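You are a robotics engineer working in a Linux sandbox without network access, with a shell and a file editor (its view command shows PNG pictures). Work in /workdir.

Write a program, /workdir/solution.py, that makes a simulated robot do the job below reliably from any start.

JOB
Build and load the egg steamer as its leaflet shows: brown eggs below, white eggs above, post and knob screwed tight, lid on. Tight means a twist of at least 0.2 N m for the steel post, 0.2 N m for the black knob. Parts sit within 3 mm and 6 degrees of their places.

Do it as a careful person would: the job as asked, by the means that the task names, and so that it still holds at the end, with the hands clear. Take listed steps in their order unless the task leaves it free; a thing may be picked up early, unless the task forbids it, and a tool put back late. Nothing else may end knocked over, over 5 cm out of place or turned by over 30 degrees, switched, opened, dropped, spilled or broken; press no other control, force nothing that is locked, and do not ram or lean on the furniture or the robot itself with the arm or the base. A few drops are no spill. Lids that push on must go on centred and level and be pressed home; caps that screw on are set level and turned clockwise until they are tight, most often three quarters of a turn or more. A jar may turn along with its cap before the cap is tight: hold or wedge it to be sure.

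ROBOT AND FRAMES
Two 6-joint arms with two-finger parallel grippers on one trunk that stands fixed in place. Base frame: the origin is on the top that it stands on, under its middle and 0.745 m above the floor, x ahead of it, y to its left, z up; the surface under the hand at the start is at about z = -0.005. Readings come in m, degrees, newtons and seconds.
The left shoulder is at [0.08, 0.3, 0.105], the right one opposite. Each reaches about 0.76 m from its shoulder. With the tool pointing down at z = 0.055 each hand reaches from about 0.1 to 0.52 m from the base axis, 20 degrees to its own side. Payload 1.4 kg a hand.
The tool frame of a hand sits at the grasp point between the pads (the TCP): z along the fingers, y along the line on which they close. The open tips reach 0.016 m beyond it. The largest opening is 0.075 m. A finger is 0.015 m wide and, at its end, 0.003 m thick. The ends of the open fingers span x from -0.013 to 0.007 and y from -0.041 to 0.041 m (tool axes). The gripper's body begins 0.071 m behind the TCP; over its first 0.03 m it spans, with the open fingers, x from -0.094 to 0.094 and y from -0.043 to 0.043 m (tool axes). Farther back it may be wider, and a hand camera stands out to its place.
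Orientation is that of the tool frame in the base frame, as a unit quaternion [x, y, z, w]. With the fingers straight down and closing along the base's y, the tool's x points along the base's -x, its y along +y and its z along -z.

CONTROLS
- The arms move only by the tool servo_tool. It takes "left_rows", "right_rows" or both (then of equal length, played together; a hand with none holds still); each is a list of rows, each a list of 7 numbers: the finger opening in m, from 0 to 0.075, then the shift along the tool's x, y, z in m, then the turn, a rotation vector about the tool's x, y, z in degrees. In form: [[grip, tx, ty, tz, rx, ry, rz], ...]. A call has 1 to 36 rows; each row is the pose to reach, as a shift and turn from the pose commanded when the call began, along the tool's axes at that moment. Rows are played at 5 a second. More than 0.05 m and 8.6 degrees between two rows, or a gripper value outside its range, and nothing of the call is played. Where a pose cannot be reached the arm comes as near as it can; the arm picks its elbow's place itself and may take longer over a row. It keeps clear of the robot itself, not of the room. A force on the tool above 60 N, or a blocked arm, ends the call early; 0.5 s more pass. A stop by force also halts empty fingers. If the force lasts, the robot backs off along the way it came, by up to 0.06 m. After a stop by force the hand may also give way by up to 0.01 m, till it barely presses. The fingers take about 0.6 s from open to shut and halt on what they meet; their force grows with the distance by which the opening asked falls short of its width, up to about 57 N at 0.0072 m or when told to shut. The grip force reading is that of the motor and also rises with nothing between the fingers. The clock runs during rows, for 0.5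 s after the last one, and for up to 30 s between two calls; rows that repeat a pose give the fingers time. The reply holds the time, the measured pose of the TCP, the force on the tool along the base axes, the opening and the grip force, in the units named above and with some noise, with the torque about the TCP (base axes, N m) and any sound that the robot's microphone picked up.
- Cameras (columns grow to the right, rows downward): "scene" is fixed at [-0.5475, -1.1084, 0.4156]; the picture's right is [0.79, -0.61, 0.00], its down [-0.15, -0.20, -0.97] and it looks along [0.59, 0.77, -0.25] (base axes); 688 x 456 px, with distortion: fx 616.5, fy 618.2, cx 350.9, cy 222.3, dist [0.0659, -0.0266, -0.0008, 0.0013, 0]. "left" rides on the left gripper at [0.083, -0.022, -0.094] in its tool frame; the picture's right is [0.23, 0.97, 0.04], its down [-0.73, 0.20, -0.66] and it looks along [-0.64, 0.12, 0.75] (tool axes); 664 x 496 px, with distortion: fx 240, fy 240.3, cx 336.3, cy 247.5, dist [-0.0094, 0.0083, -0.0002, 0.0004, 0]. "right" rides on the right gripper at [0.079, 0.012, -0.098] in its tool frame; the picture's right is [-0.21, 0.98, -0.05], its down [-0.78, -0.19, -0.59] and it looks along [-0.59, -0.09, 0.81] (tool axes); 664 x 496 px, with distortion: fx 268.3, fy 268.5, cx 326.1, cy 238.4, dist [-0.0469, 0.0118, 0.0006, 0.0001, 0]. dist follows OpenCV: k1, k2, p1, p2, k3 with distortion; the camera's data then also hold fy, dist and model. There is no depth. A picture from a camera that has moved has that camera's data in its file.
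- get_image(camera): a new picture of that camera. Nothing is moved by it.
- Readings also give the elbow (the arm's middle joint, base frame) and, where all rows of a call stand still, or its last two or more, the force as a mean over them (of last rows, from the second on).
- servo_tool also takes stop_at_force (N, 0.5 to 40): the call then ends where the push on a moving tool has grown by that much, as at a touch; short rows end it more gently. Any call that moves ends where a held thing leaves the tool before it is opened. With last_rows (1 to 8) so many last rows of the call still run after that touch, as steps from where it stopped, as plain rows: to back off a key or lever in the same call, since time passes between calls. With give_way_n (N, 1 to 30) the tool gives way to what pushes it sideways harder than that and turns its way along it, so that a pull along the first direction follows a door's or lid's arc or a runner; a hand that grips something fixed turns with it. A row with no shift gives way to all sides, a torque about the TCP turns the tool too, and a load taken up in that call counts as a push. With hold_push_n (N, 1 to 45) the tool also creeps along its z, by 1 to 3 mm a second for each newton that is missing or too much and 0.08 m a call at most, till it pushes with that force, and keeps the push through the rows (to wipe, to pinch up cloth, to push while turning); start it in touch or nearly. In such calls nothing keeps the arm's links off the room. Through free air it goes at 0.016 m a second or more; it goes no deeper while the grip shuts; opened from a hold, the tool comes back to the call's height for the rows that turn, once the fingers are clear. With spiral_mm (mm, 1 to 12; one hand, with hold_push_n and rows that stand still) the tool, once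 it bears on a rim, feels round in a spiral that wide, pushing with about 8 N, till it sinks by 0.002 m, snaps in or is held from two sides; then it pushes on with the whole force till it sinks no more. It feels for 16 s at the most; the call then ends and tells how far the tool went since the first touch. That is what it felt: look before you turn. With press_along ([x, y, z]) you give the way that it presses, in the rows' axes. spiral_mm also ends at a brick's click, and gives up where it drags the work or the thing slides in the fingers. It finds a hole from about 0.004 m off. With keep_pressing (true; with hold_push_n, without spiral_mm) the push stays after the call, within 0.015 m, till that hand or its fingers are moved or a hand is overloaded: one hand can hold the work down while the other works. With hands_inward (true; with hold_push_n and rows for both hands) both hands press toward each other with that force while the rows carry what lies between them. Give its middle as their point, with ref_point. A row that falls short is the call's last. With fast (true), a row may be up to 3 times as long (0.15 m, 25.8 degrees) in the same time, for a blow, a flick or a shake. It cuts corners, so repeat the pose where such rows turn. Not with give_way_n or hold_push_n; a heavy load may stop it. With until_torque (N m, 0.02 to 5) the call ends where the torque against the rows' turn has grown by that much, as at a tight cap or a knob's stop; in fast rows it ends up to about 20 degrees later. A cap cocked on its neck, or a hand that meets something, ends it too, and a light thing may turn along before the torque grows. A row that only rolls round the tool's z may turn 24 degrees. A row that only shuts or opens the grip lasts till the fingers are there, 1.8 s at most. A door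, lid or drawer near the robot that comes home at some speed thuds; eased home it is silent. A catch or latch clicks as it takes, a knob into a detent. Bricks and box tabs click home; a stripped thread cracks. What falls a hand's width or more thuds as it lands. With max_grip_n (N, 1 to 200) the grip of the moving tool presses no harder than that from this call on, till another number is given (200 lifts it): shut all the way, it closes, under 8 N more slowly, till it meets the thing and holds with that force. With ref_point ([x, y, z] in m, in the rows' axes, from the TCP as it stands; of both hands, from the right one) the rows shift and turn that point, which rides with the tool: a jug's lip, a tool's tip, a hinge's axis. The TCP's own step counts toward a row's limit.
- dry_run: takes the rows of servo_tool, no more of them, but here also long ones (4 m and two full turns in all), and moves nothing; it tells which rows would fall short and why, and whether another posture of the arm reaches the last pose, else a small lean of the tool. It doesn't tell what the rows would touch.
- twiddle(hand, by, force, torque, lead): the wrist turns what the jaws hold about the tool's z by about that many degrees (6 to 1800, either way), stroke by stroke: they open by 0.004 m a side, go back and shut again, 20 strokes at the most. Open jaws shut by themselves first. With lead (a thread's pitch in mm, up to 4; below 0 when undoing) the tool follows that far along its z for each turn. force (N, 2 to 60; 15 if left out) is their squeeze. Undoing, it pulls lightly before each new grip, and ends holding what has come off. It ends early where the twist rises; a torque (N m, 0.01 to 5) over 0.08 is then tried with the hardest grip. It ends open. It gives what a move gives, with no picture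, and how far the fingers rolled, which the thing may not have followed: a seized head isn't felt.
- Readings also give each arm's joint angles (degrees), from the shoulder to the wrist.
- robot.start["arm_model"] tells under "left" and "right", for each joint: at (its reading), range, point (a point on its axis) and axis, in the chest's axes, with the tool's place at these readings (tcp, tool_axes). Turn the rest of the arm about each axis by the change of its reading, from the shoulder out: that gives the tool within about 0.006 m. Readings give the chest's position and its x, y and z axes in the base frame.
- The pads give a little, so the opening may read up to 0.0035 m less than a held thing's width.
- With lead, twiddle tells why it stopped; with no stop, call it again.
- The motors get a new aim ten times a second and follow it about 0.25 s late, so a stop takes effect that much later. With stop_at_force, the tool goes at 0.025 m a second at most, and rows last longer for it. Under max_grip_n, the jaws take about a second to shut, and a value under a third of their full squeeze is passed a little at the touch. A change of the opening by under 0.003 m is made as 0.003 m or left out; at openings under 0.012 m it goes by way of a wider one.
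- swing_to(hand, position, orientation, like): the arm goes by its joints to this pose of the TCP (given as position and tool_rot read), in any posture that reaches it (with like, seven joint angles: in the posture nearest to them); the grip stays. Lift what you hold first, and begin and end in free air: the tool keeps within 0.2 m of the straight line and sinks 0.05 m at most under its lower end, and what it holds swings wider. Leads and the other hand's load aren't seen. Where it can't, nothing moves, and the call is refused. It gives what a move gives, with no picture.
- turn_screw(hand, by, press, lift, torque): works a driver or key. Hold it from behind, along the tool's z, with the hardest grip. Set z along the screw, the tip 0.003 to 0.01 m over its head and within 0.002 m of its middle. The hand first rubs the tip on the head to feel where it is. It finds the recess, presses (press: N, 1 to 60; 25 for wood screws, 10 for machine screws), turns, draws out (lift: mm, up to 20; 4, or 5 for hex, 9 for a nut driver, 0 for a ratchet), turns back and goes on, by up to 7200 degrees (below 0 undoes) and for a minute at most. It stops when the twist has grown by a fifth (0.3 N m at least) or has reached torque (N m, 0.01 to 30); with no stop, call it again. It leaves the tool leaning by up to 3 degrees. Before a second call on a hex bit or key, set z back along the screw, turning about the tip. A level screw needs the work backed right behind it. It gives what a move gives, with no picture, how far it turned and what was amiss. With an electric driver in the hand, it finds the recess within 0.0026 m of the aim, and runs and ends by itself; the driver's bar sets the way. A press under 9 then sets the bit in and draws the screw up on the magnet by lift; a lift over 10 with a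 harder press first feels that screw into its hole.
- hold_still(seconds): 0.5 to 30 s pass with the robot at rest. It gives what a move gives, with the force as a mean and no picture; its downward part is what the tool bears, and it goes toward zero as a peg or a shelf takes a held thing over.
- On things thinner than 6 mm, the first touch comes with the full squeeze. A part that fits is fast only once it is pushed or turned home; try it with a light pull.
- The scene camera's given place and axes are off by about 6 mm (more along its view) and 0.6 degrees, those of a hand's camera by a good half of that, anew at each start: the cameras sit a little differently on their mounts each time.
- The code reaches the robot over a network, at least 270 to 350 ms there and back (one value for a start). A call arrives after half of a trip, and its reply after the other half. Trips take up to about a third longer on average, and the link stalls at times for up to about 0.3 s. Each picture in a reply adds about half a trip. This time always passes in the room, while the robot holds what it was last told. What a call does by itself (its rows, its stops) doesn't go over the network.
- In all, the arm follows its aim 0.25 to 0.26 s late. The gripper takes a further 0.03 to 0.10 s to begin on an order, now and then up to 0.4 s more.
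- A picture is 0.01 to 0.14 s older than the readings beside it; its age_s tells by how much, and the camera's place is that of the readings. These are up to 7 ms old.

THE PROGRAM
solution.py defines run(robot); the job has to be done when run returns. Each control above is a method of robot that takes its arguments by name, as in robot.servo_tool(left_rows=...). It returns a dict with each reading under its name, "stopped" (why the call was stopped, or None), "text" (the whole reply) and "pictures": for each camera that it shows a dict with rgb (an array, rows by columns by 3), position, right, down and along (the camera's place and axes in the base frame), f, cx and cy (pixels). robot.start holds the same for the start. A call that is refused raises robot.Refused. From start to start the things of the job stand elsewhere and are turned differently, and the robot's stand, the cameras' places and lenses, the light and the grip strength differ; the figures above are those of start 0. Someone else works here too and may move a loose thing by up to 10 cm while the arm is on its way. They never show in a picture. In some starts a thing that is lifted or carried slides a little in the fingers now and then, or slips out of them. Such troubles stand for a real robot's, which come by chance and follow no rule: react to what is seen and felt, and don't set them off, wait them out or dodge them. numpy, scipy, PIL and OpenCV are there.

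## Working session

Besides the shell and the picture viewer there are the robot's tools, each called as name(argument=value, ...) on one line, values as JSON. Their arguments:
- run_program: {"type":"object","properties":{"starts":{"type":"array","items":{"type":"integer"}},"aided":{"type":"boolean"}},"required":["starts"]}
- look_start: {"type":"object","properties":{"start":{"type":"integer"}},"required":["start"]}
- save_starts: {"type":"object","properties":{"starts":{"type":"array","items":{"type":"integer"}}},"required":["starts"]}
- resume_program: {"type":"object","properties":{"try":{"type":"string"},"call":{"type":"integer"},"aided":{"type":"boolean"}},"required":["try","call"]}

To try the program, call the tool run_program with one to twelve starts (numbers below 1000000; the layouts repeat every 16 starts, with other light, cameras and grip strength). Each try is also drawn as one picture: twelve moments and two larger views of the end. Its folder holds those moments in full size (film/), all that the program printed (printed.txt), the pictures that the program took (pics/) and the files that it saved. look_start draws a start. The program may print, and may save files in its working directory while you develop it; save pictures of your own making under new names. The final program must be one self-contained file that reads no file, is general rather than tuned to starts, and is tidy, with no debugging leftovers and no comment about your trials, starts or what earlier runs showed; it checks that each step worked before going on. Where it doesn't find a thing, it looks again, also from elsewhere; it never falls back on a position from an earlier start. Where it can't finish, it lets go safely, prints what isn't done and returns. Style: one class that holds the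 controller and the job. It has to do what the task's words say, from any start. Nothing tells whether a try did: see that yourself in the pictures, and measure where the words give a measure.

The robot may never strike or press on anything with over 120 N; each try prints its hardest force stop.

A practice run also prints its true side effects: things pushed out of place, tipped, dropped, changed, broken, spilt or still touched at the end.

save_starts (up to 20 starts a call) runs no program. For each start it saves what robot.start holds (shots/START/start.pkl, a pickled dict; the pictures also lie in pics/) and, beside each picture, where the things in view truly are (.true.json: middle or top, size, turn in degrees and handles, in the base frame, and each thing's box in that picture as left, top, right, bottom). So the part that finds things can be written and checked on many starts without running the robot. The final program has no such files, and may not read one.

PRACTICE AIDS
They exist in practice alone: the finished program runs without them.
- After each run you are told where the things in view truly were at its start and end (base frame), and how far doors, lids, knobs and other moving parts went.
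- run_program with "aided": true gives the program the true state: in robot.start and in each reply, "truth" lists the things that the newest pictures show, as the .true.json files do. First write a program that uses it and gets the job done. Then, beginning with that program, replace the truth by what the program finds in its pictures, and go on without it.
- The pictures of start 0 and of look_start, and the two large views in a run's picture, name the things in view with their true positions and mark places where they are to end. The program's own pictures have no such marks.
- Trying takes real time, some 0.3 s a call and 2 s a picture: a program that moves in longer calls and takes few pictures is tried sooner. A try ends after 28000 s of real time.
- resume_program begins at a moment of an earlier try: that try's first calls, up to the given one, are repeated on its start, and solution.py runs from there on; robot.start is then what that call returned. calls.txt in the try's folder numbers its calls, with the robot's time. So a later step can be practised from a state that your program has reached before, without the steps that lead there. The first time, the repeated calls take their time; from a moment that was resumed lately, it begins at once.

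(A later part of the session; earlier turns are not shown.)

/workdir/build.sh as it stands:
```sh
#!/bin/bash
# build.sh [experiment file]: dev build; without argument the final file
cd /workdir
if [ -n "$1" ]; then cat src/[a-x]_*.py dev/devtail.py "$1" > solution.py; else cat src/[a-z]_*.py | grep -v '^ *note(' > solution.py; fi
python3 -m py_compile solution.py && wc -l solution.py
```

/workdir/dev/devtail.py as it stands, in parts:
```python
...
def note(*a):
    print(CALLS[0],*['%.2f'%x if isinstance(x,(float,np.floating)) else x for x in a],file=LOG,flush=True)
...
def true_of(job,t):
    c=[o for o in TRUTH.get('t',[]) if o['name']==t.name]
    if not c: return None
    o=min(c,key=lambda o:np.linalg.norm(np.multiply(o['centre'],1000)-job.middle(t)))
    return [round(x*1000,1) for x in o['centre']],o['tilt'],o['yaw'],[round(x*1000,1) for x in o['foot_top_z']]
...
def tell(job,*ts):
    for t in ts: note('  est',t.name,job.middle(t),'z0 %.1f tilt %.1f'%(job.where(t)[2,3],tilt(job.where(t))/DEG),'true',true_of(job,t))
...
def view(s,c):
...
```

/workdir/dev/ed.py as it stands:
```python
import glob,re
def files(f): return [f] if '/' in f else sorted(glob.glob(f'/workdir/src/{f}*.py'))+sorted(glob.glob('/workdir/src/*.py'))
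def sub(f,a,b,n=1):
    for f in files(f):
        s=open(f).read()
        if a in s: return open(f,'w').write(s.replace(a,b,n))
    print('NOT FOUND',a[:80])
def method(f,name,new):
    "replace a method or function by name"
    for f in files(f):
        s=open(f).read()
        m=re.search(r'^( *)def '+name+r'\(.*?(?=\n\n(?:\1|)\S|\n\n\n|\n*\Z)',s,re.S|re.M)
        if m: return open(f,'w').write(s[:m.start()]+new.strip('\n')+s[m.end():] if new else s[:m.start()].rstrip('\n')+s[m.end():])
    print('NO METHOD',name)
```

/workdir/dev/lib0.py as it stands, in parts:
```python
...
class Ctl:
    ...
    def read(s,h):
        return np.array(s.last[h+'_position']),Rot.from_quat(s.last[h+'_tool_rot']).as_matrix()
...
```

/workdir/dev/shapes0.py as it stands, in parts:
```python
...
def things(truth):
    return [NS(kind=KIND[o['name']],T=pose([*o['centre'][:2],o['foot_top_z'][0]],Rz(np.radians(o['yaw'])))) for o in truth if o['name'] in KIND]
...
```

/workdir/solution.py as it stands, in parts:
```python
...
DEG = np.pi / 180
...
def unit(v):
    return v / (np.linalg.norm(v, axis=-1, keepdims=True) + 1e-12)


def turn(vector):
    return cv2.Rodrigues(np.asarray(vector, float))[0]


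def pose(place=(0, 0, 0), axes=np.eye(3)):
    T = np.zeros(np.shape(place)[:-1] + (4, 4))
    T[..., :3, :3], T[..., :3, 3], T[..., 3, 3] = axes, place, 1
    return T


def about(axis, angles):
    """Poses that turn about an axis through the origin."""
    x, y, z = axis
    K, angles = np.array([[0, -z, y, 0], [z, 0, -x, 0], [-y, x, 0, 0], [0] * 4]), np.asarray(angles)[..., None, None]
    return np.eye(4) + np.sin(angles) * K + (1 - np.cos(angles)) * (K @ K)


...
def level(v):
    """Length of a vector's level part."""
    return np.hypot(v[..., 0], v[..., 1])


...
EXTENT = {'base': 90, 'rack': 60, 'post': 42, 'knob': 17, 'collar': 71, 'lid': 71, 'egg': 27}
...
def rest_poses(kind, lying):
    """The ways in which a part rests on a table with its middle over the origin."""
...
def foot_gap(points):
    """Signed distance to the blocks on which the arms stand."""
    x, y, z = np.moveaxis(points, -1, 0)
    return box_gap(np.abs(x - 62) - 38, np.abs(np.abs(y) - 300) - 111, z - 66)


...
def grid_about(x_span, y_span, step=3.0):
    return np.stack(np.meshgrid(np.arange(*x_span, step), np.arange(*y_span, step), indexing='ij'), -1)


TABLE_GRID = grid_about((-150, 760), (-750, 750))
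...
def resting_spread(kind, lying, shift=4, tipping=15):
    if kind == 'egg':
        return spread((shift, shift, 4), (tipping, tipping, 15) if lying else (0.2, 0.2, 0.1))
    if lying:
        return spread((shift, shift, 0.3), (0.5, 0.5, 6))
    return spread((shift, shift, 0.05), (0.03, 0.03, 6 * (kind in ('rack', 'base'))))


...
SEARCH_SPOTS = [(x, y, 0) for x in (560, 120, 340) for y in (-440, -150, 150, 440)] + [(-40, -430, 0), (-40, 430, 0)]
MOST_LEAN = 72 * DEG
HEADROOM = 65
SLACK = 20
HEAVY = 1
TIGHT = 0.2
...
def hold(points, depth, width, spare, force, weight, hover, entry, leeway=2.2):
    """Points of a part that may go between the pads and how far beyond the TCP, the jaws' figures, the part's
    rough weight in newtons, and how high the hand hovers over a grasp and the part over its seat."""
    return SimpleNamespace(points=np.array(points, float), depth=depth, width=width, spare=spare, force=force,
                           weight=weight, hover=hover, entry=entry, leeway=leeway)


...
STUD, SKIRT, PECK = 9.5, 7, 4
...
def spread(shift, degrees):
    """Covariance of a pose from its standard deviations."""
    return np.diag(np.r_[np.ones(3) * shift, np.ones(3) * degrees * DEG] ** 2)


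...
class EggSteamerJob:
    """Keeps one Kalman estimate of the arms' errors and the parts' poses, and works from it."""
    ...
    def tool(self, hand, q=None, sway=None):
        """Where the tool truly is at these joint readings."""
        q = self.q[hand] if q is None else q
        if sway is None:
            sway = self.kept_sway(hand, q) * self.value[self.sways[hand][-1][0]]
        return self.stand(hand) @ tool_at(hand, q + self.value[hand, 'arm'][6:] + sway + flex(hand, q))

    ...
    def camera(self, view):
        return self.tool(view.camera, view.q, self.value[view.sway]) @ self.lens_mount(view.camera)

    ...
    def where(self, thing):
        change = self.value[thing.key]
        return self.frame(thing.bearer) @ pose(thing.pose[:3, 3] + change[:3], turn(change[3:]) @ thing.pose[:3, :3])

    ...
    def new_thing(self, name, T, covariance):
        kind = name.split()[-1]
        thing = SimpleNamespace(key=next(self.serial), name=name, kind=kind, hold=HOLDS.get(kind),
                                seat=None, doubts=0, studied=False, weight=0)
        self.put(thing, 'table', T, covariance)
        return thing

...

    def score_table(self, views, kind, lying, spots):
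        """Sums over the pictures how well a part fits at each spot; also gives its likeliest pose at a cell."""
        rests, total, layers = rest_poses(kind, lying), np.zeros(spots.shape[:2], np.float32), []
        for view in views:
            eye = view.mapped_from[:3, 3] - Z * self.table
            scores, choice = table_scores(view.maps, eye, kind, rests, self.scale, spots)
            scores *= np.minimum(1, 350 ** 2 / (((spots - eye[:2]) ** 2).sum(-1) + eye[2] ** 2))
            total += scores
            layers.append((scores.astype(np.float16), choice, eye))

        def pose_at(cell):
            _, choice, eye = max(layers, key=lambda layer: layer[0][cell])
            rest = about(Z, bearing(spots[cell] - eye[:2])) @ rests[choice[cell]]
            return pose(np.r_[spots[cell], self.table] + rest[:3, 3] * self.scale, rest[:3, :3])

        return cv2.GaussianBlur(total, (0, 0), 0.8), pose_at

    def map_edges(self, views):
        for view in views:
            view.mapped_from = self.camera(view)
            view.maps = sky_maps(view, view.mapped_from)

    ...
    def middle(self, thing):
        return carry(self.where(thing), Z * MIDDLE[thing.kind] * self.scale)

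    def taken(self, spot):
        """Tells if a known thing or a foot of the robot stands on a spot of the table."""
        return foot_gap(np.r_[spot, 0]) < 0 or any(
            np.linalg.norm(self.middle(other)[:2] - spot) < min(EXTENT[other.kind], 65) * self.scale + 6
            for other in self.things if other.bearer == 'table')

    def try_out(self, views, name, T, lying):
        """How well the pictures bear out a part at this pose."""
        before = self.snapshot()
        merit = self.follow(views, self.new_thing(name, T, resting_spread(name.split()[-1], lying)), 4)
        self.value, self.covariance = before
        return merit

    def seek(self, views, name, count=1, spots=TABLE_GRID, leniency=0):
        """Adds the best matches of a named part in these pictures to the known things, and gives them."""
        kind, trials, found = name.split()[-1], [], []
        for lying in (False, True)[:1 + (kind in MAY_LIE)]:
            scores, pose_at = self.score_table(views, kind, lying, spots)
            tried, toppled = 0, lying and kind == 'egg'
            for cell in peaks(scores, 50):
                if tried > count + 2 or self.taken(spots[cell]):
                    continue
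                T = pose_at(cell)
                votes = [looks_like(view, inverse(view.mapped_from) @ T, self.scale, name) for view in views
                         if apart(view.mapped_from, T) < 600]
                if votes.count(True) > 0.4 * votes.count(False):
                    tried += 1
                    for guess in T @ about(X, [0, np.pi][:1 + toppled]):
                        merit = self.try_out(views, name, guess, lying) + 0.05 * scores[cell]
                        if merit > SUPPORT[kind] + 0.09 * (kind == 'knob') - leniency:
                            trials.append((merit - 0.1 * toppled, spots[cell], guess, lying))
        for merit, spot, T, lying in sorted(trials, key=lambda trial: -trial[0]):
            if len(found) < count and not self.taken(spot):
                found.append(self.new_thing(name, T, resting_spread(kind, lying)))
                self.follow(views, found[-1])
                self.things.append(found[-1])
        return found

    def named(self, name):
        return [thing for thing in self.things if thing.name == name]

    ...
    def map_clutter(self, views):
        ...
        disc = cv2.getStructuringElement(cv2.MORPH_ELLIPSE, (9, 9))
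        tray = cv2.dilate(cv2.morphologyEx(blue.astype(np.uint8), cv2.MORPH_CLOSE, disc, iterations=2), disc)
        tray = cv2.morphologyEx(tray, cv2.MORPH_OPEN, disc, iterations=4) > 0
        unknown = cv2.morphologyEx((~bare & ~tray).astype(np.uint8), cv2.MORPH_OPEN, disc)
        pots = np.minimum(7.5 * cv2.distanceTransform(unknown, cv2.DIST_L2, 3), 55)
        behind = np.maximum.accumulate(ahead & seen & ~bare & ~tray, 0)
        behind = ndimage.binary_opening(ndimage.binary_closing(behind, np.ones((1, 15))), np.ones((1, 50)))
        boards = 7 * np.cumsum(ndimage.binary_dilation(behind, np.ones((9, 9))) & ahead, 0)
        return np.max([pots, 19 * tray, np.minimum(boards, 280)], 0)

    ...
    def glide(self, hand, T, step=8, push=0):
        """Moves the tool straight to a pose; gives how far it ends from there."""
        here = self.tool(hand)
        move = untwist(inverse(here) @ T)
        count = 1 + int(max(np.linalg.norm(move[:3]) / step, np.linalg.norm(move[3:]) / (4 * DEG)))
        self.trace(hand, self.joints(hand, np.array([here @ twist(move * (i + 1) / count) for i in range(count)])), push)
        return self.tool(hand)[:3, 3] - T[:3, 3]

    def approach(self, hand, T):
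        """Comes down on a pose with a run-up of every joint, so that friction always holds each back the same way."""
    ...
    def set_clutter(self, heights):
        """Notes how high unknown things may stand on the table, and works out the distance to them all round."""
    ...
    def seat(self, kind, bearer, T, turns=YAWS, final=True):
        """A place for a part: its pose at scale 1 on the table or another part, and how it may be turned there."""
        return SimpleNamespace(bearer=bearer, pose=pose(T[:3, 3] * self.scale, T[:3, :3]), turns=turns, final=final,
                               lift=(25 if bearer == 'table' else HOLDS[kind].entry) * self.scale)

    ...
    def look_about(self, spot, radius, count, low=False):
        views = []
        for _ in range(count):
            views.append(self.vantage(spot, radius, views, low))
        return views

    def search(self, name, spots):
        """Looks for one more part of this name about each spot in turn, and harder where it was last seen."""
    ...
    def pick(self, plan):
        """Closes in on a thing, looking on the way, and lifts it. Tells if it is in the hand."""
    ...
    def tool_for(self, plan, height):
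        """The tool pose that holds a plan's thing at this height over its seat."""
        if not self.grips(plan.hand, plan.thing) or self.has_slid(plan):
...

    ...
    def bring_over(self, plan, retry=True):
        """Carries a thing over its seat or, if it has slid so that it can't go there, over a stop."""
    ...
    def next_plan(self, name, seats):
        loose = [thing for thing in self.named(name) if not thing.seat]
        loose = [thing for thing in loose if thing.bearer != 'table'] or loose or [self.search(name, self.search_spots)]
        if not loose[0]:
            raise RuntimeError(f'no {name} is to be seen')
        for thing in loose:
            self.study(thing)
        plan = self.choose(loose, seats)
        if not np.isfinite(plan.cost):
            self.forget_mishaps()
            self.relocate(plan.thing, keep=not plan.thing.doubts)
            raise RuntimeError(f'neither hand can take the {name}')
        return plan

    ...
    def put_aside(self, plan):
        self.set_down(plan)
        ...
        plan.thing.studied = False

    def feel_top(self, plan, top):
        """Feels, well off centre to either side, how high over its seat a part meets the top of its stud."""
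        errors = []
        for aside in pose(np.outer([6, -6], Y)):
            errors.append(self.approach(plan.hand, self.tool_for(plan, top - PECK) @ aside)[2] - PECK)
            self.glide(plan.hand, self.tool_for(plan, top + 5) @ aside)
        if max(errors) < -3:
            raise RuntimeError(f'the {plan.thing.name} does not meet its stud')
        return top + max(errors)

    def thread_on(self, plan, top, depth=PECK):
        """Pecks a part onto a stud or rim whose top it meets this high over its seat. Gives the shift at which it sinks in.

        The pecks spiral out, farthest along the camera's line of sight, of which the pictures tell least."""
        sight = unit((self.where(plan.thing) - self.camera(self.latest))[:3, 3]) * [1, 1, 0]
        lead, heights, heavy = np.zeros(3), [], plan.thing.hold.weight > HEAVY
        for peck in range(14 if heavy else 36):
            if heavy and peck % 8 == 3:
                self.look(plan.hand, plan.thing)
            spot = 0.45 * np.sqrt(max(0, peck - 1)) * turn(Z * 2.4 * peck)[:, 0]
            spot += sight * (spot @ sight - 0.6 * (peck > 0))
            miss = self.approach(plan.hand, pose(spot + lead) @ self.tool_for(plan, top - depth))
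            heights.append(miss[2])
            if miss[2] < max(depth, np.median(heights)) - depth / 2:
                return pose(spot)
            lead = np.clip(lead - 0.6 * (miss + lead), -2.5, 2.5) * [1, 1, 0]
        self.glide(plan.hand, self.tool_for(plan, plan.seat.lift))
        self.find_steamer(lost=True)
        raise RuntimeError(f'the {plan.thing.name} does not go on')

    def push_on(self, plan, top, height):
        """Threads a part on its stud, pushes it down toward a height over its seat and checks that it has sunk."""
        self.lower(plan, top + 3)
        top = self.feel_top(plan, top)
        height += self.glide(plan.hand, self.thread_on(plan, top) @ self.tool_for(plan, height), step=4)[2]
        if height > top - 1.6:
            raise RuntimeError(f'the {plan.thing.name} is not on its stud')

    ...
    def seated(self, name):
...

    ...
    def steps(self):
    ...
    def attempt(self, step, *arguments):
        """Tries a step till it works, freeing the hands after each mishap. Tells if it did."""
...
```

View /workdir/dev/m.png

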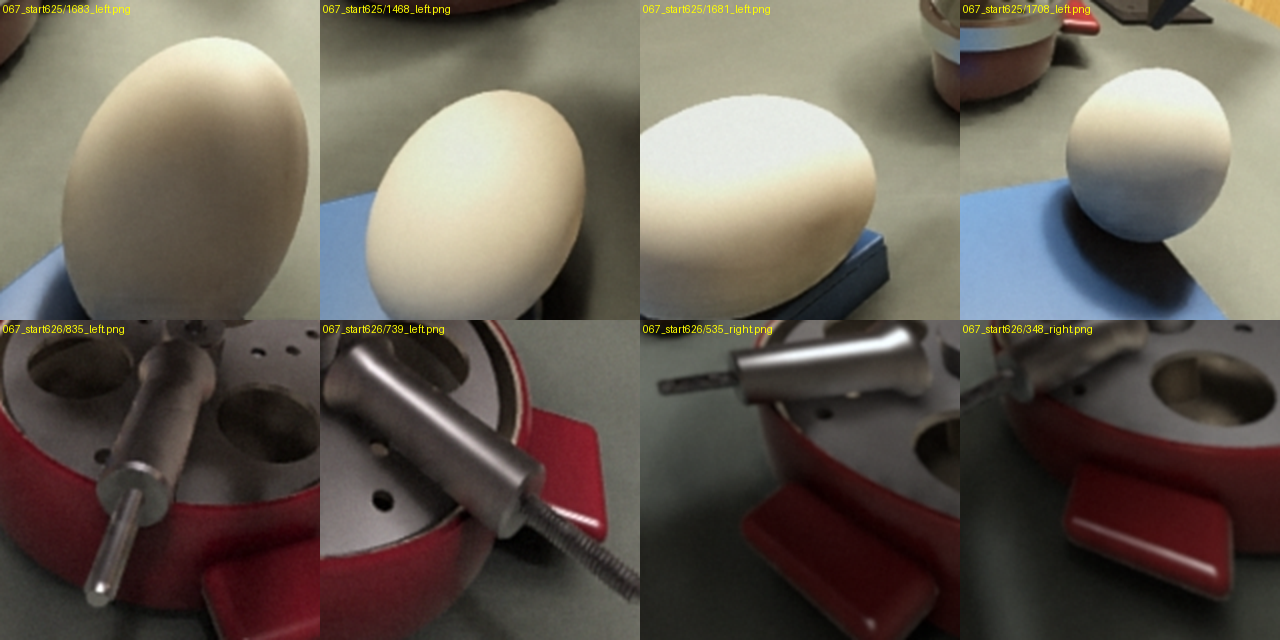

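```bash
cd /workdir; rm -rf src_v4; cp -r src src_v4; PYTHONPATH=dev python3 - <<'EOF'
from ed import *
method('h','feel_top','''    def dab(self, plan, top, shift):
        """Dabs a part down off centre. Gives by how much it stops short of the height at which it should meet its stud."""
        error = self.approach(plan.hand, pose(shift) @ self.tool_for(plan, top - PECK))[2] - PECK
        self.glide(plan.hand, pose(shift) @ self.tool_for(plan, top + 5))
        note('DAB', shift, error, true_of(self, plan.thing), true_of(self, self.base))
        return error

    def feel_top(self, plan, top):
        """Feels, well to either side of its hole, how high over its seat a part meets the top of its stud."""
        error = max(self.dab(plan, top, shift) for shift in np.outer([6, -6], self.tool(plan.hand)[:3, 1]))
        note('FELT', plan.thing.name, error, top)
        if error < -3:
            raise RuntimeError(f'the {plan.thing.name} does not meet its stud')
        return top + error

    def line_of_sight(self, thing):
        """The level part of the direction in which a thing was last seen. Pictures tell least along it."""
        return unit((self.where(thing) - self.camera(self.latest))[:3, 3]) * [1, 1, 0]

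    def feel_middle(self, plan, top):
        """Feels along the line of sight for the shifts at which a part's foot just misses the stud. Gives their middle."""
        edges = []
        for way in np.outer([1, -1], unit(self.line_of_sight(plan.thing))):
            reach = 12 * self.scale
            for step in (4, 3, 2, 1, 0.5):
                reach += step if self.dab(plan, top, reach * way) > -PECK / 2 else -step
            edges.append(reach * way)
        note('EDGES', level(np.array(edges)) / self.scale, np.mean(edges, 0))
        return np.mean(edges, 0)
''')
sub('h','''    def thread_on(self, plan, top, depth=PECK):
        """Pecks a part onto a stud or rim whose top it meets this high over its seat. Gives the shift at which it sinks in.

        The pecks spiral out, farthest along the camera's line of sight, of which the pictures tell least."""
        sight = unit((self.where(plan.thing) - self.camera(self.latest))[:3, 3]) * [1, 1, 0]
        lead, heights, heavy = np.zeros(3), [], plan.thing.hold.weight > HEAVY
''','''    def thread_on(self, plan, top, depth, middle=0):
        """Pecks a part onto a stud or rim whose top it meets this high over its seat. Gives the shift at which it sinks in.

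        The pecks spiral out from the middle, farthest along the line of sight."""
        sight, lead, heights, heavy = self.line_of_sight(plan.thing), np.zeros(3), [], plan.thing.hold.weight > HEAVY
''')
sub('h',"spot += sight * (spot @ sight - 0.6 * (peck > 0))","spot += sight * (spot @ sight - 0.6 * (peck > 0)) + middle")
sub('h','''        height += self.glide(plan.hand, self.thread_on(plan, top) @ self.tool_for(plan, height), step=4)[2]
''','''        shift = self.thread_on(plan, top, PECK, self.feel_middle(plan, top) if plan.thing.kind == 'post' else 0)
        height += self.glide(plan.hand, shift @ self.tool_for(plan, height), step=4)[2]
''')
method('h','search','''    def search(self, name, spots, floor=0, reach=190):
        """Looks for one more part of this name about each spot in turn, and harder where it is likely to be."""
        for spot in np.array(spots, float):
            likely, area = tuple(spot) not in SEARCH_SPOTS, grid_about(*(spot[:2, None] + [-reach, reach]))
            views = self.look_about(spot, min(reach, 120), 2 + likely)
            self.map_edges(views)
            for thing in self.seek(views, name, 1, area, floor, leniency=0.1 * (likely and name.endswith('egg'))):
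                under = level(TABLE_GRID - self.middle(thing)[:2]) < EXTENT[thing.kind] * self.scale + 12
                self.set_clutter(np.where(under, np.minimum(self.clutter, TRAY * (thing.kind == 'egg')), self.clutter))
                return thing
        return None

    def search_everywhere(self, name):
        """Looks for a lost part all over the table, then on top of the egg tray and on the steamer's top rack."""
        places, tray = [(self.search_spots,)], TABLE_GRID[self.clutter == TRAY]
        if len(tray):
            places.append(([(*np.median(tray, 0), TRAY)], TRAY - 3))
        for rack in self.seated('egg rack')[-1:]:
            places.append(([self.middle(rack)], self.where(rack)[2, 3] + 2 - self.table, 72))
        return next(filter(None, (self.search(name, *place) for place in places)), None)
''')
sub('h',"[self.search(name, self.search_spots)]","[self.search_everywhere(name)]")
sub('c_w',"HEADROOM = 65\n","HEADROOM = 65\nTRAY = 19\n")
sub('e',"19 * tray","TRAY * tray")
sub('e','''    def score_table(self, views, kind, lying, spots):
        """Sums over the pictures how well a part fits at each spot; also gives its likeliest pose at a cell."""
''','''    def score_table(self, views, kind, lying, spots, floor=0):
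        """Sums over the pictures how well a part fits this high over each spot; also gives its likeliest pose at a cell."""
''')
sub('e','''            eye = view.mapped_from[:3, 3] - Z * self.table
''','''            eye = view.mapped_from[:3, 3] - Z * (self.table + floor)
            if eye[2] < 30:
                continue
''')
sub('e',"np.r_[spots[cell], self.table] + rest","np.r_[spots[cell], self.table + floor] + rest")
method('e','taken','''    def taken(self, spot, floor):
        """Tells if a known thing or a foot of the robot stands on a spot. Up on the steamer only its eggs count."""
        others = [other for other in self.things if other.bearer == 'table']
        if floor > TRAY:
            others = [other for other in self.things if other.kind == 'egg' and self.middle(other)[2] > self.table + floor]
        return foot_gap(np.r_[spot, 0]) < 0 or any(
            np.linalg.norm(self.middle(other)[:2] - spot) < min(EXTENT[other.kind], 65) * self.scale + 6 for other in others)
''')
sub('e',"def try_out(self, views, name, T, lying):","def try_out(self, views, name, T, covariance):")
sub('e',"self.new_thing(name, T, resting_spread(name.split()[-1], lying)), 4)","self.new_thing(name, T, covariance), 4)")
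sub('e',"spots=TABLE_GRID, leniency=0):","spots=TABLE_GRID, floor=0, leniency=0):")
sub('e','''self.score_table(views, kind, lying, spots)
            tried, toppled = 0, lying and kind == 'egg'
''','''self.score_table(views, kind, lying, spots, floor)
            covariance = resting_spread(kind, lying) + spread(1.5, 4 * lying) * (floor > 0)
            tried, toppled = 0, lying and kind == 'egg'
''')
sub('e',"self.taken(spots[cell]):","self.taken(spots[cell], floor):")
sub('e',"self.try_out(views, name, guess, lying)","self.try_out(views, name, guess, covariance)")
sub('e',"spots[cell], guess, lying))","spots[cell], guess, covariance))")
sub('e','''        for merit, spot, T, lying in sorted(trials, key=lambda trial: -trial[0]):
            if len(found) < count and not self.taken(spot):
                found.append(self.new_thing(name, T, resting_spread(kind, lying)))''','''        for merit, spot, T, covariance in sorted(trials, key=lambda trial: -trial[0]):
            if len(found) < count and not self.taken(spot, floor):
                found.append(self.new_thing(name, T, covariance))''')
EOF
grep -n "def spread" -A5 src/*; grep -n "def grid_about" -A6 src/*; grep -n "def peaks" -A10 src/*; grep -n "self.taken\|self.search(\|self.seek(\|try_out\|thread_on" src/*.py | cut -c1-170; sed -n 1,28p dev/devtail.py | cut -c1-200
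cat > dev/x10.py <<'EOF'
def experiment(robot):
    job=EggSteamerJob(robot)
    for name,f,*a in job.steps()[:2]:
        note('STEP',name,job.reading['time_s'],time.strftime('%X'))
        if not job.attempt(f,*a): print('FAILED',name);return
    base=job.where(job.base)[:3,3]
    def lose(name,seats):
        "sets a part on a high place and forgets it"
        for _ in range(6):
            plans=[job.plan(t,s) for t in job.named(name) for s in seats]
            plan=job.errand=min(plans,key=lambda p:p.cost)
            note('LOSE',name,plan.cost)
            if not np.isfinite(plan.cost): return
            if job.pick(plan): break
        job.bring_over(plan);job.put_aside(plan);job.things.remove(plan.thing);job.search_spots=[]
    if base[1]>0:
        lie=pose((-35,0,11.4),turn(Y*93.4*DEG))
        lose('steel post',[job.seat('post','table',pose(base*[1,1,0]/job.scale+Z*38)@about(Z,a*DEG)@pose(X*50)@lie,final=False) for a in range(0,360,60)])
    note('STEP post',time.strftime('%X'))
    globals()['ATTEMPTS']=2
    if not job.attempt(job.start_screw,'steel post'): print('FAILED post')
    if base[1]<-150:
        tray=np.median(TABLE_GRID[job.clutter==TRAY],0);note('TRAY',tray)
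        lose('brown egg',[job.seat('egg','table',pose(np.r_[tray+[-30,-40],17]/job.scale)@rest_poses('egg',False)[0],final=False)])
        note('STEP egg',time.strftime('%X'))
        egg=job.search_everywhere('brown egg')
        if not egg: print('FAILED egg');return
        tell(job,egg)
        for o in job.named('brown egg'):
            if o is not egg: o.name='white egg';o.doubts=1
        if not job.attempt(job.load_egg,'brown egg'): print('FAILED load')
    note('STEP end',time.strftime('%X'))
EOF
./build.sh dev/x10.py; python3 -m pyflakes solution.py 2>/dev/null | head
```

```text
src/d_state.py:5:def spread(shift, degrees):
src/d_state.py-6-    """Covariance of a pose from its standard deviations."""
src/d_state.py-7-    return np.diag(np.r_[np.ones(3) * shift, np.ones(3) * degrees * DEG] ** 2)
src/d_state.py-8-
src/d_state.py-9-
src/d_state.py-10-def flex(hand, q):
src/c_vision.py:184:def grid_about(x_span, y_span, step=3.0):
src/c_vision.py-185-    return np.stack(np.meshgrid(np.arange(*x_span, step), np.arange(*y_span, step), indexing='ij'), -1)
src/c_vision.py-186-
src/c_vision.py-187-
src/c_vision.py-188-TABLE_GRID = grid_about((-150, 760), (-750, 750))
src/c_vision.py-189-
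src/c_vision.py-190-
src/c_vision.py:191:def peaks(scores, count):
src/c_vision.py-192-    tops = np.argwhere((scores >= cv2.dilate(scores, np.ones((11, 11), np.uint8))) & (scores > 0))
src/c_vision.py-193-    return [tuple(top) for top in tops[np.argsort(-scores[tuple(tops.T)])[:count]]]
src/c_vision.py-194-
src/c_vision.py-195-
src/c_vision.py-196-def colours_at(view, points):
src/c_vision.py-197-    """Colours, less the camera's cast, at those points of its frame that the picture shows."""
src/c_vision.py-198-    pixels = project(view, points)
src/c_vision.py-199-    return sample(view.colour, pixels[None])[0][in_picture(view, pixels)] / view.cast
src/c_vision.py-200-
src/c_vision.py-201-
src/e_find.py:105:    def try_out(self, views, name, T, covariance):
src/e_find.py:120:                if tried > count + 2 or self.taken(spots[cell], floor):
src/e_find.py:128:                        merit = self.try_out(views, name, guess, covariance) + 0.05 * scores[cell]
src/e_find.py:133:            if len(found) < count and not self.taken(spot, floor):
src/e_find.py:147:                    self.seek(views, name, KIT[name] - len(self.named(name)))
src/h_handle.py:32:            while len(self.named(name)) < count and self.search(name, SEARCH_SPOTS):
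src/h_handle.py:70:            for thing in self.seek(views, name, 1, area, floor, leniency=0.1 * (likely and name.endswith('egg'))):
src/h_handle.py:83:        return next(filter(None, (self.search(name, *place) for place in places)), None)
src/h_handle.py:93:        found = self.search(thing.name, self.search_spots[:1])
src/h_handle.py:385:    def thread_on(self, plan, top, depth, middle=0):
src/h_handle.py:410:        shift = self.thread_on(plan, top, PECK, self.feel_middle(plan, top) if plan.thing.kind == 'post' else 0)
src/i_job.py:162:        self.thread_on(plan, SKIRT * self.scale, 7)

# ---- dev only
import pickle,os,time,sys,traceback
np.set_printoptions(precision=2,suppress=True,linewidth=220)
LOG=open('notes.txt','w');CALLS=[0];TRUTH={};JOB=[None]
def note(*a):
    print(CALLS[0],*['%.2f'%x if isinstance(x,(float,np.floating)) else x for x in a],file=LOG,flush=True)
class Spy:
    def __init__(s,r): s.r=r;s.start=r.start;s.Refused=r.Refused
    def __getattr__(s,n):
        def f(**k):
            CALLS[0]+=1
            r=getattr(s.r,n)(**k);s.last=r
            if r.get('truth'):
                H=[t.name for t in JOB[0].things if t.bearer in list(SIDE)] if JOB[0] else []
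                if len(r['truth'])==len(TRUTH.get('t',[])) and n!='get_image':
                    for a,b in zip(TRUTH['t'],r['truth']):
                        d=np.subtract(b['centre'],a['centre'])*1000
                        if a['name']==b['name'] and a['name'] not in H and 3.5<np.hypot(*d[:2])<120: note('MOVED',a['name'],a['centre'],d,b.get('tilt'))
                TRUTH['t']=r['truth']
                if JOB[0] and len(JOB[0].seated('brown egg'))==3:
                    e=[o['tilt'] for o in r['truth'] if o['name']=='brown egg'];w=[o['tilt'] for o in r['truth'] if o['name']=='white egg']
                    b=[(o['centre'][:2],o['foot_top_z']) for o in r['truth'] if o['name']=='steamer base'];k=[o['centre'][:2] for o in r['truth'] if o['name']=='egg rack' and o['centre'][2]>.08]
                    note('EGGS',e,w,[o['yaw'] for o in r['truth'] if o['name']=='brown egg'],b,k)
            extra={a:b for a,b in r.items() if a not in('text','truth','pictures','time_s') and not a.startswith(('left_','right_','chest','left joints','right joints')) and b}
            if extra: note('EXTRA',n,extra)
            return r
        return f
2359 solution.py
```

run_program(starts=[626,625,499], aided=true)

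```text
start 626: the program ran to its end; ended at 398 s after 170 calls; force stops 0; side effects: the hand isn't clear of steamer post; picture: runs/070_start626/film.png
truly, at the start (base frame, m): steamer base middle [0.278, 0.126, 0.028], turned -117.0 degrees; egg rack middle [0.158, -0.081, 0.007], turned 179.0 degrees; glass collar middle [0.483, -0.19, 0.038], turned 110.0 degrees; egg rack middle [0.448, 0.32, 0.007], turned 169.0 degrees; glass lid middle [0.469, 0.134, 0.039], turned -175.0 degrees; brown egg middle [0.197, 0.308, 0.027], turned 178.0 degrees; brown egg middle [0.426, 0.469, 0.027], turned 158.0 degrees; brown egg middle [0.138, 0.193, 0.027], turned 17.0 degrees; white egg middle [0.318, 0.382, 0.033], turned -96.0 degrees; white egg middle [0.109, 0.432, 0.027], turned 13.0 degrees; steel post middle [0.246, -0.234, 0.009], turned 99.0 degrees; black knob middle [0.097, 0.001, 0.012], turned -34.0 degrees; purple topping pot middle [0.345, -0.342, 0.025], turned 107.0 degrees; egg holder middle [0.285, 0.38, 0.008], turned -86.0 degrees; red topping pot middle [0.308, -0.434, 0.025], turned 81.0 degrees; bamboo turntable middle [0.466, -0.477, 0.017], turned -96.0 degrees
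truly, at the end (base frame, m): steamer base middle [0.277, 0.126, 0.028], turned -117.0 degrees; egg rack middle [0.158, -0.081, 0.007], turned 179.0 degrees; glass collar middle [0.483, -0.19, 0.038], turned 110.0 degrees; egg rack middle [0.277, 0.126, 0.04], turned 123.0 degrees; glass lid middle [0.469, 0.134, 0.039], turned -175.0 degrees; brown egg middle [0.426, 0.469, 0.027], turned 158.0 degrees; brown egg middle [0.138, 0.193, 0.027], turned 17.0 degrees; white egg middle [0.248, 0.533, 0.027], turned -159.0 degrees; white egg middle [0.318, 0.382, 0.033], turned -96.0 degrees; white egg middle [0.109, 0.432, 0.027], turned 13.0 degrees; steel post middle [0.277, 0.126, 0.09], turned 162.0 degrees; black knob middle [0.097, 0.001, 0.012], turned -34.0 degrees; yellow topping pot middle [0.198, -0.343, 0.025], turned 67.0 degrees; green topping pot middle [0.213, -0.539, 0.025], turned 53.0 degrees; red topping pot middle [0.308, -0.434, 0.025], turned 81.0 degrees; egg holder middle [0.285, 0.38, 0.008], turned -86.0 degrees

start 625: the program ran to its end; ended at 415 s after 188 calls; force stops 0; side effects: none; picture: runs/070_start625/film.png
truly, at the start (base frame, m): steamer base middle [0.244, -0.176, 0.028], turned 5.0 degrees; egg rack middle [0.298, -0.374, 0.004], turned -89.0 degrees; glass collar middle [0.492, -0.154, 0.038], turned 82.0 degrees; egg rack middle [0.454, 0.02, 0.004], turned -90.0 degrees; glass lid middle [0.473, -0.389, 0.039], turned 89.0 degrees; brown egg middle [0.104, 0.091, 0.026], turned -149.0 degrees; brown egg middle [0.131, -0.06, 0.026], turned 70.0 degrees; brown egg middle [0.158, 0.013, 0.026], turned 176.0 degrees; white egg middle [0.488, 0.156, 0.026], turned 115.0 degrees; white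 egg middle [0.373, 0.252, 0.026], turned 48.0 degrees; white egg middle [0.181, 0.118, 0.026], turned -113.0 degrees; steel post middle [0.243, -0.529, 0.006], turned 135.0 degrees; black knob middle [0.39, -0.527, 0.01], turned 54.0 degrees; egg holder middle [0.292, 0.077, 0.005], turned -88.0 degrees; egg steamer leaflet middle [0.685, -0.158, 0.126], turned -88.0 degrees; purple topping pot middle [0.341, -0.643, 0.021], turned 118.0 degrees
truly, at the end (base frame, m):

start 499: the program ran to its end; ended at 303 s after 147 calls; force stops 0; side effects: the hand isn't clear of steamer post; picture: runs/070_start499/film.png
truly, at the start (base frame, m): steamer base middle [0.212, -0.042, 0.022], turned -42.0 degrees; egg rack middle [0.25, -0.307, 0.001], turned -88.0 degrees; glass collar middle [0.459, -0.336, 0.032], turned 69.0 degrees; egg rack middle [0.484, 0.066, 0.001], turned 16.0 degrees; glass lid middle [0.45, -0.113, 0.033], turned -178.0 degrees; brown egg middle [0.325, 0.311, 0.021], turned 76.0 degrees; brown egg middle [0.485, 0.223, 0.021], turned -109.0 degrees; brown egg middle [0.345, 0.081, 0.027], turned 18.0 degrees; white egg middle [0.14, -0.291, 0.014], turned 167.0 degrees; white egg middle [0.196, 0.147, 0.021], turned 179.0 degrees; white egg middle [0.278, 0.086, 0.027], turned 158.0 degrees; steel post middle [0.262, -0.465, 0.003], turned -53.0 degrees; black knob middle [0.203, -0.163, 0.006], turned 110.0 degrees; egg holder middle [0.316, 0.151, 0.002], turned -94.0 degrees; purple topping pot middle [0.294, -0.563, 0.019], turned 125.0 degrees; yellow topping pot middle [0.208, -0.511, 0.019], turned 35.0 degrees
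truly, at the end (base frame, m): steamer base middle [0.212, -0.042, 0.022], turned -43.0 degrees; egg rack middle [0.212, -0.042, 0.034], turned 17.0 degrees; glass collar middle [0.459, -0.336, 0.032], turned 69.0 degrees; egg rack middle [0.484, 0.066, 0.001], turned 16.0 degrees; glass lid middle [0.45, -0.113, 0.033], turned -178.0 degrees; brown egg middle [0.325, 0.311, 0.021], turned 76.0 degrees; brown egg middle [0.485, 0.223, 0.021], turned -109.0 degrees; brown egg middle [0.345, 0.081, 0.027], turned 18.0 degrees; white egg middle [0.14, -0.291, 0.014], turned 167.0 degrees; white egg middle [0.196, 0.147, 0.021], turned 179.0 degrees; white egg middle [0.278, 0.086, 0.027], turned 158.0 degrees; steel post middle [0.212, -0.042, 0.083], turned -44.0 degrees; black knob middle [0.203, -0.163, 0.006], turned 110.0 degrees; egg holder middle [0.316, 0.151, 0.002], turned -94.0 degrees
```

```bash
cd /workdir; cp dev/final_v4.py solution.py; for d in runs/070_*; do echo == $d; grep -a "STEP\|LOSE\|PICK\|EDGES\|FELT\|PECK\|SUNK\|SEAT\|TROUBLE\|TRAY\|Traceback\|Error\|RELOC" $d/notes.txt | cut -c1-170; awk '/STEP post/{f=1} f' $d/notes.txt | grep -a "^[0-9]* \(steel post\|brown egg\) [01]" | cut -c1-60 | tr '\n' ';' ; echo; done
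```

```text
== runs/070_start499
2 STEP finding the parts 3.00 09:51:26
41 STEP the lower rack 92.80 09:53:58
41 PICK egg rack right 0.04 lean 8.00 
64 FELT egg rack -0.28 24.16
66 PECKS egg rack [ 3.98 -0.63] 2
67 SUNK egg rack 25.13
71 SEAT egg rack True [ 0.17 -0.11  0.15] 0.25
71 STEP post 09:55:01
73 PICK steel post right 4.46 lean 90.00 RELAY
97 PICK steel post right 0.30 lean 64.00 
121 FELT steel post -0.62 9.56
141 EDGES [10.51 15.48] [ 0.71 -2.4   0.  ]
142 PECKS steel post [0.83] 1
143 SUNK steel post 6.36
147 SEAT steel post True [-0.15 -0.01  2.64] 0.59
147 STEP end 09:57:01

== runs/070_start625
2 STEP finding the parts 3.20 09:51:25
41 STEP the lower rack 97.10 09:53:57
41 PICK egg rack right 0.05 lean 8.00 
66 FELT egg rack 0.54 26.48
67 PECKS egg rack [0.76] 1
68 SUNK egg rack 27.53
72 SEAT egg rack True [-0.48 -0.07  0.21] 0.06
72 STEP post 09:55:08
72 PICK steel post right 0.37 lean 60.00 
99 FELT steel post 2.29 10.48
119 EDGES [10.64 13.36] [ 0.51 -1.41  0.  ]
120 PECKS steel post [0.12] 1
121 SUNK steel post 6.38
125 SEAT steel post True [0.34 0.   6.84] 0.26
125 TRAY [297.  72.]
128 LOSE brown egg 0.09
128 PICK brown egg left 0.09 lean 16.00 RELAY
152 STEP egg 09:57:39
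158 PICK brown egg left 0.18 lean 24.00 
188 SEAT brown egg True [-0.27  0.79 -3.61] 1.89
188 STEP end 09:58:55
158 brown egg 1.00[269  32];158 brown egg 0.54[275  32]L;158 brown egg 0.49[275  32]L;
== runs/070_start626
2 STEP finding the parts 3.10 09:51:21
41 STEP the lower rack 94.00 09:53:29
44 PICK egg rack left 0.05 lean 8.00 
69 FELT egg rack 0.25 24.16
70 PECKS egg rack [-0.07] 1
71 SUNK egg rack 25.10
75 SEAT egg rack True [-0.04  0.05  0.05] 0.11
75 LOSE steel post 0.28
75 PICK steel post right 0.28 lean 90.00 RELAY
100 STEP post 09:55:32
116 PICK steel post left 1.35 lean 64.00 
144 FELT steel post -0.94 9.56
164 EDGES [12.5 12.5] [0. 0. 0.]
165 PECKS steel post [0.19] 1
166 SUNK steel post 5.81
170 SEAT steel post True [-0.24  0.26  3.33] 0.09
170 STEP end 09:57:50
116 steel post 0.68[227 123]L;
```

```bash
cd /workdir; ./build.sh; awk 'length>130' solution.py; grep -n "note(\|true_of\|show_view\|traceback\|open(" solution.py; cp solution.py dev/final_v5.py; rm -rf src_v5; cp -r src src_v5; python3 - <<'EOF'
import ast,re,collections
s=open('/workdir/solution.py').read();t=ast.parse(s)
names=[n.name for n in ast.walk(t) if isinstance(n,(ast.FunctionDef,ast.ClassDef))]+[x.id for n in t.body if isinstance(n,ast.Assign) for x in ast.walk(n.targets[0]) if isinstance(x,ast.Name)]
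c=collections.Counter(re.findall(r'\w+',s));print('unused',[n for n in names if c[n]<2])
EOF
grep -ah "SEAT black knob" runs/06[0-4]*/notes.txt | sed 's/.*\[//; s/\].*//' | awk '{printf "%s ", $3}'
```

```text
2223 solution.py
unused ['__init__']
5.08 5.88 6.64 7.29 5.17 5.91 4.75 6.95 5.88 6.08 
```

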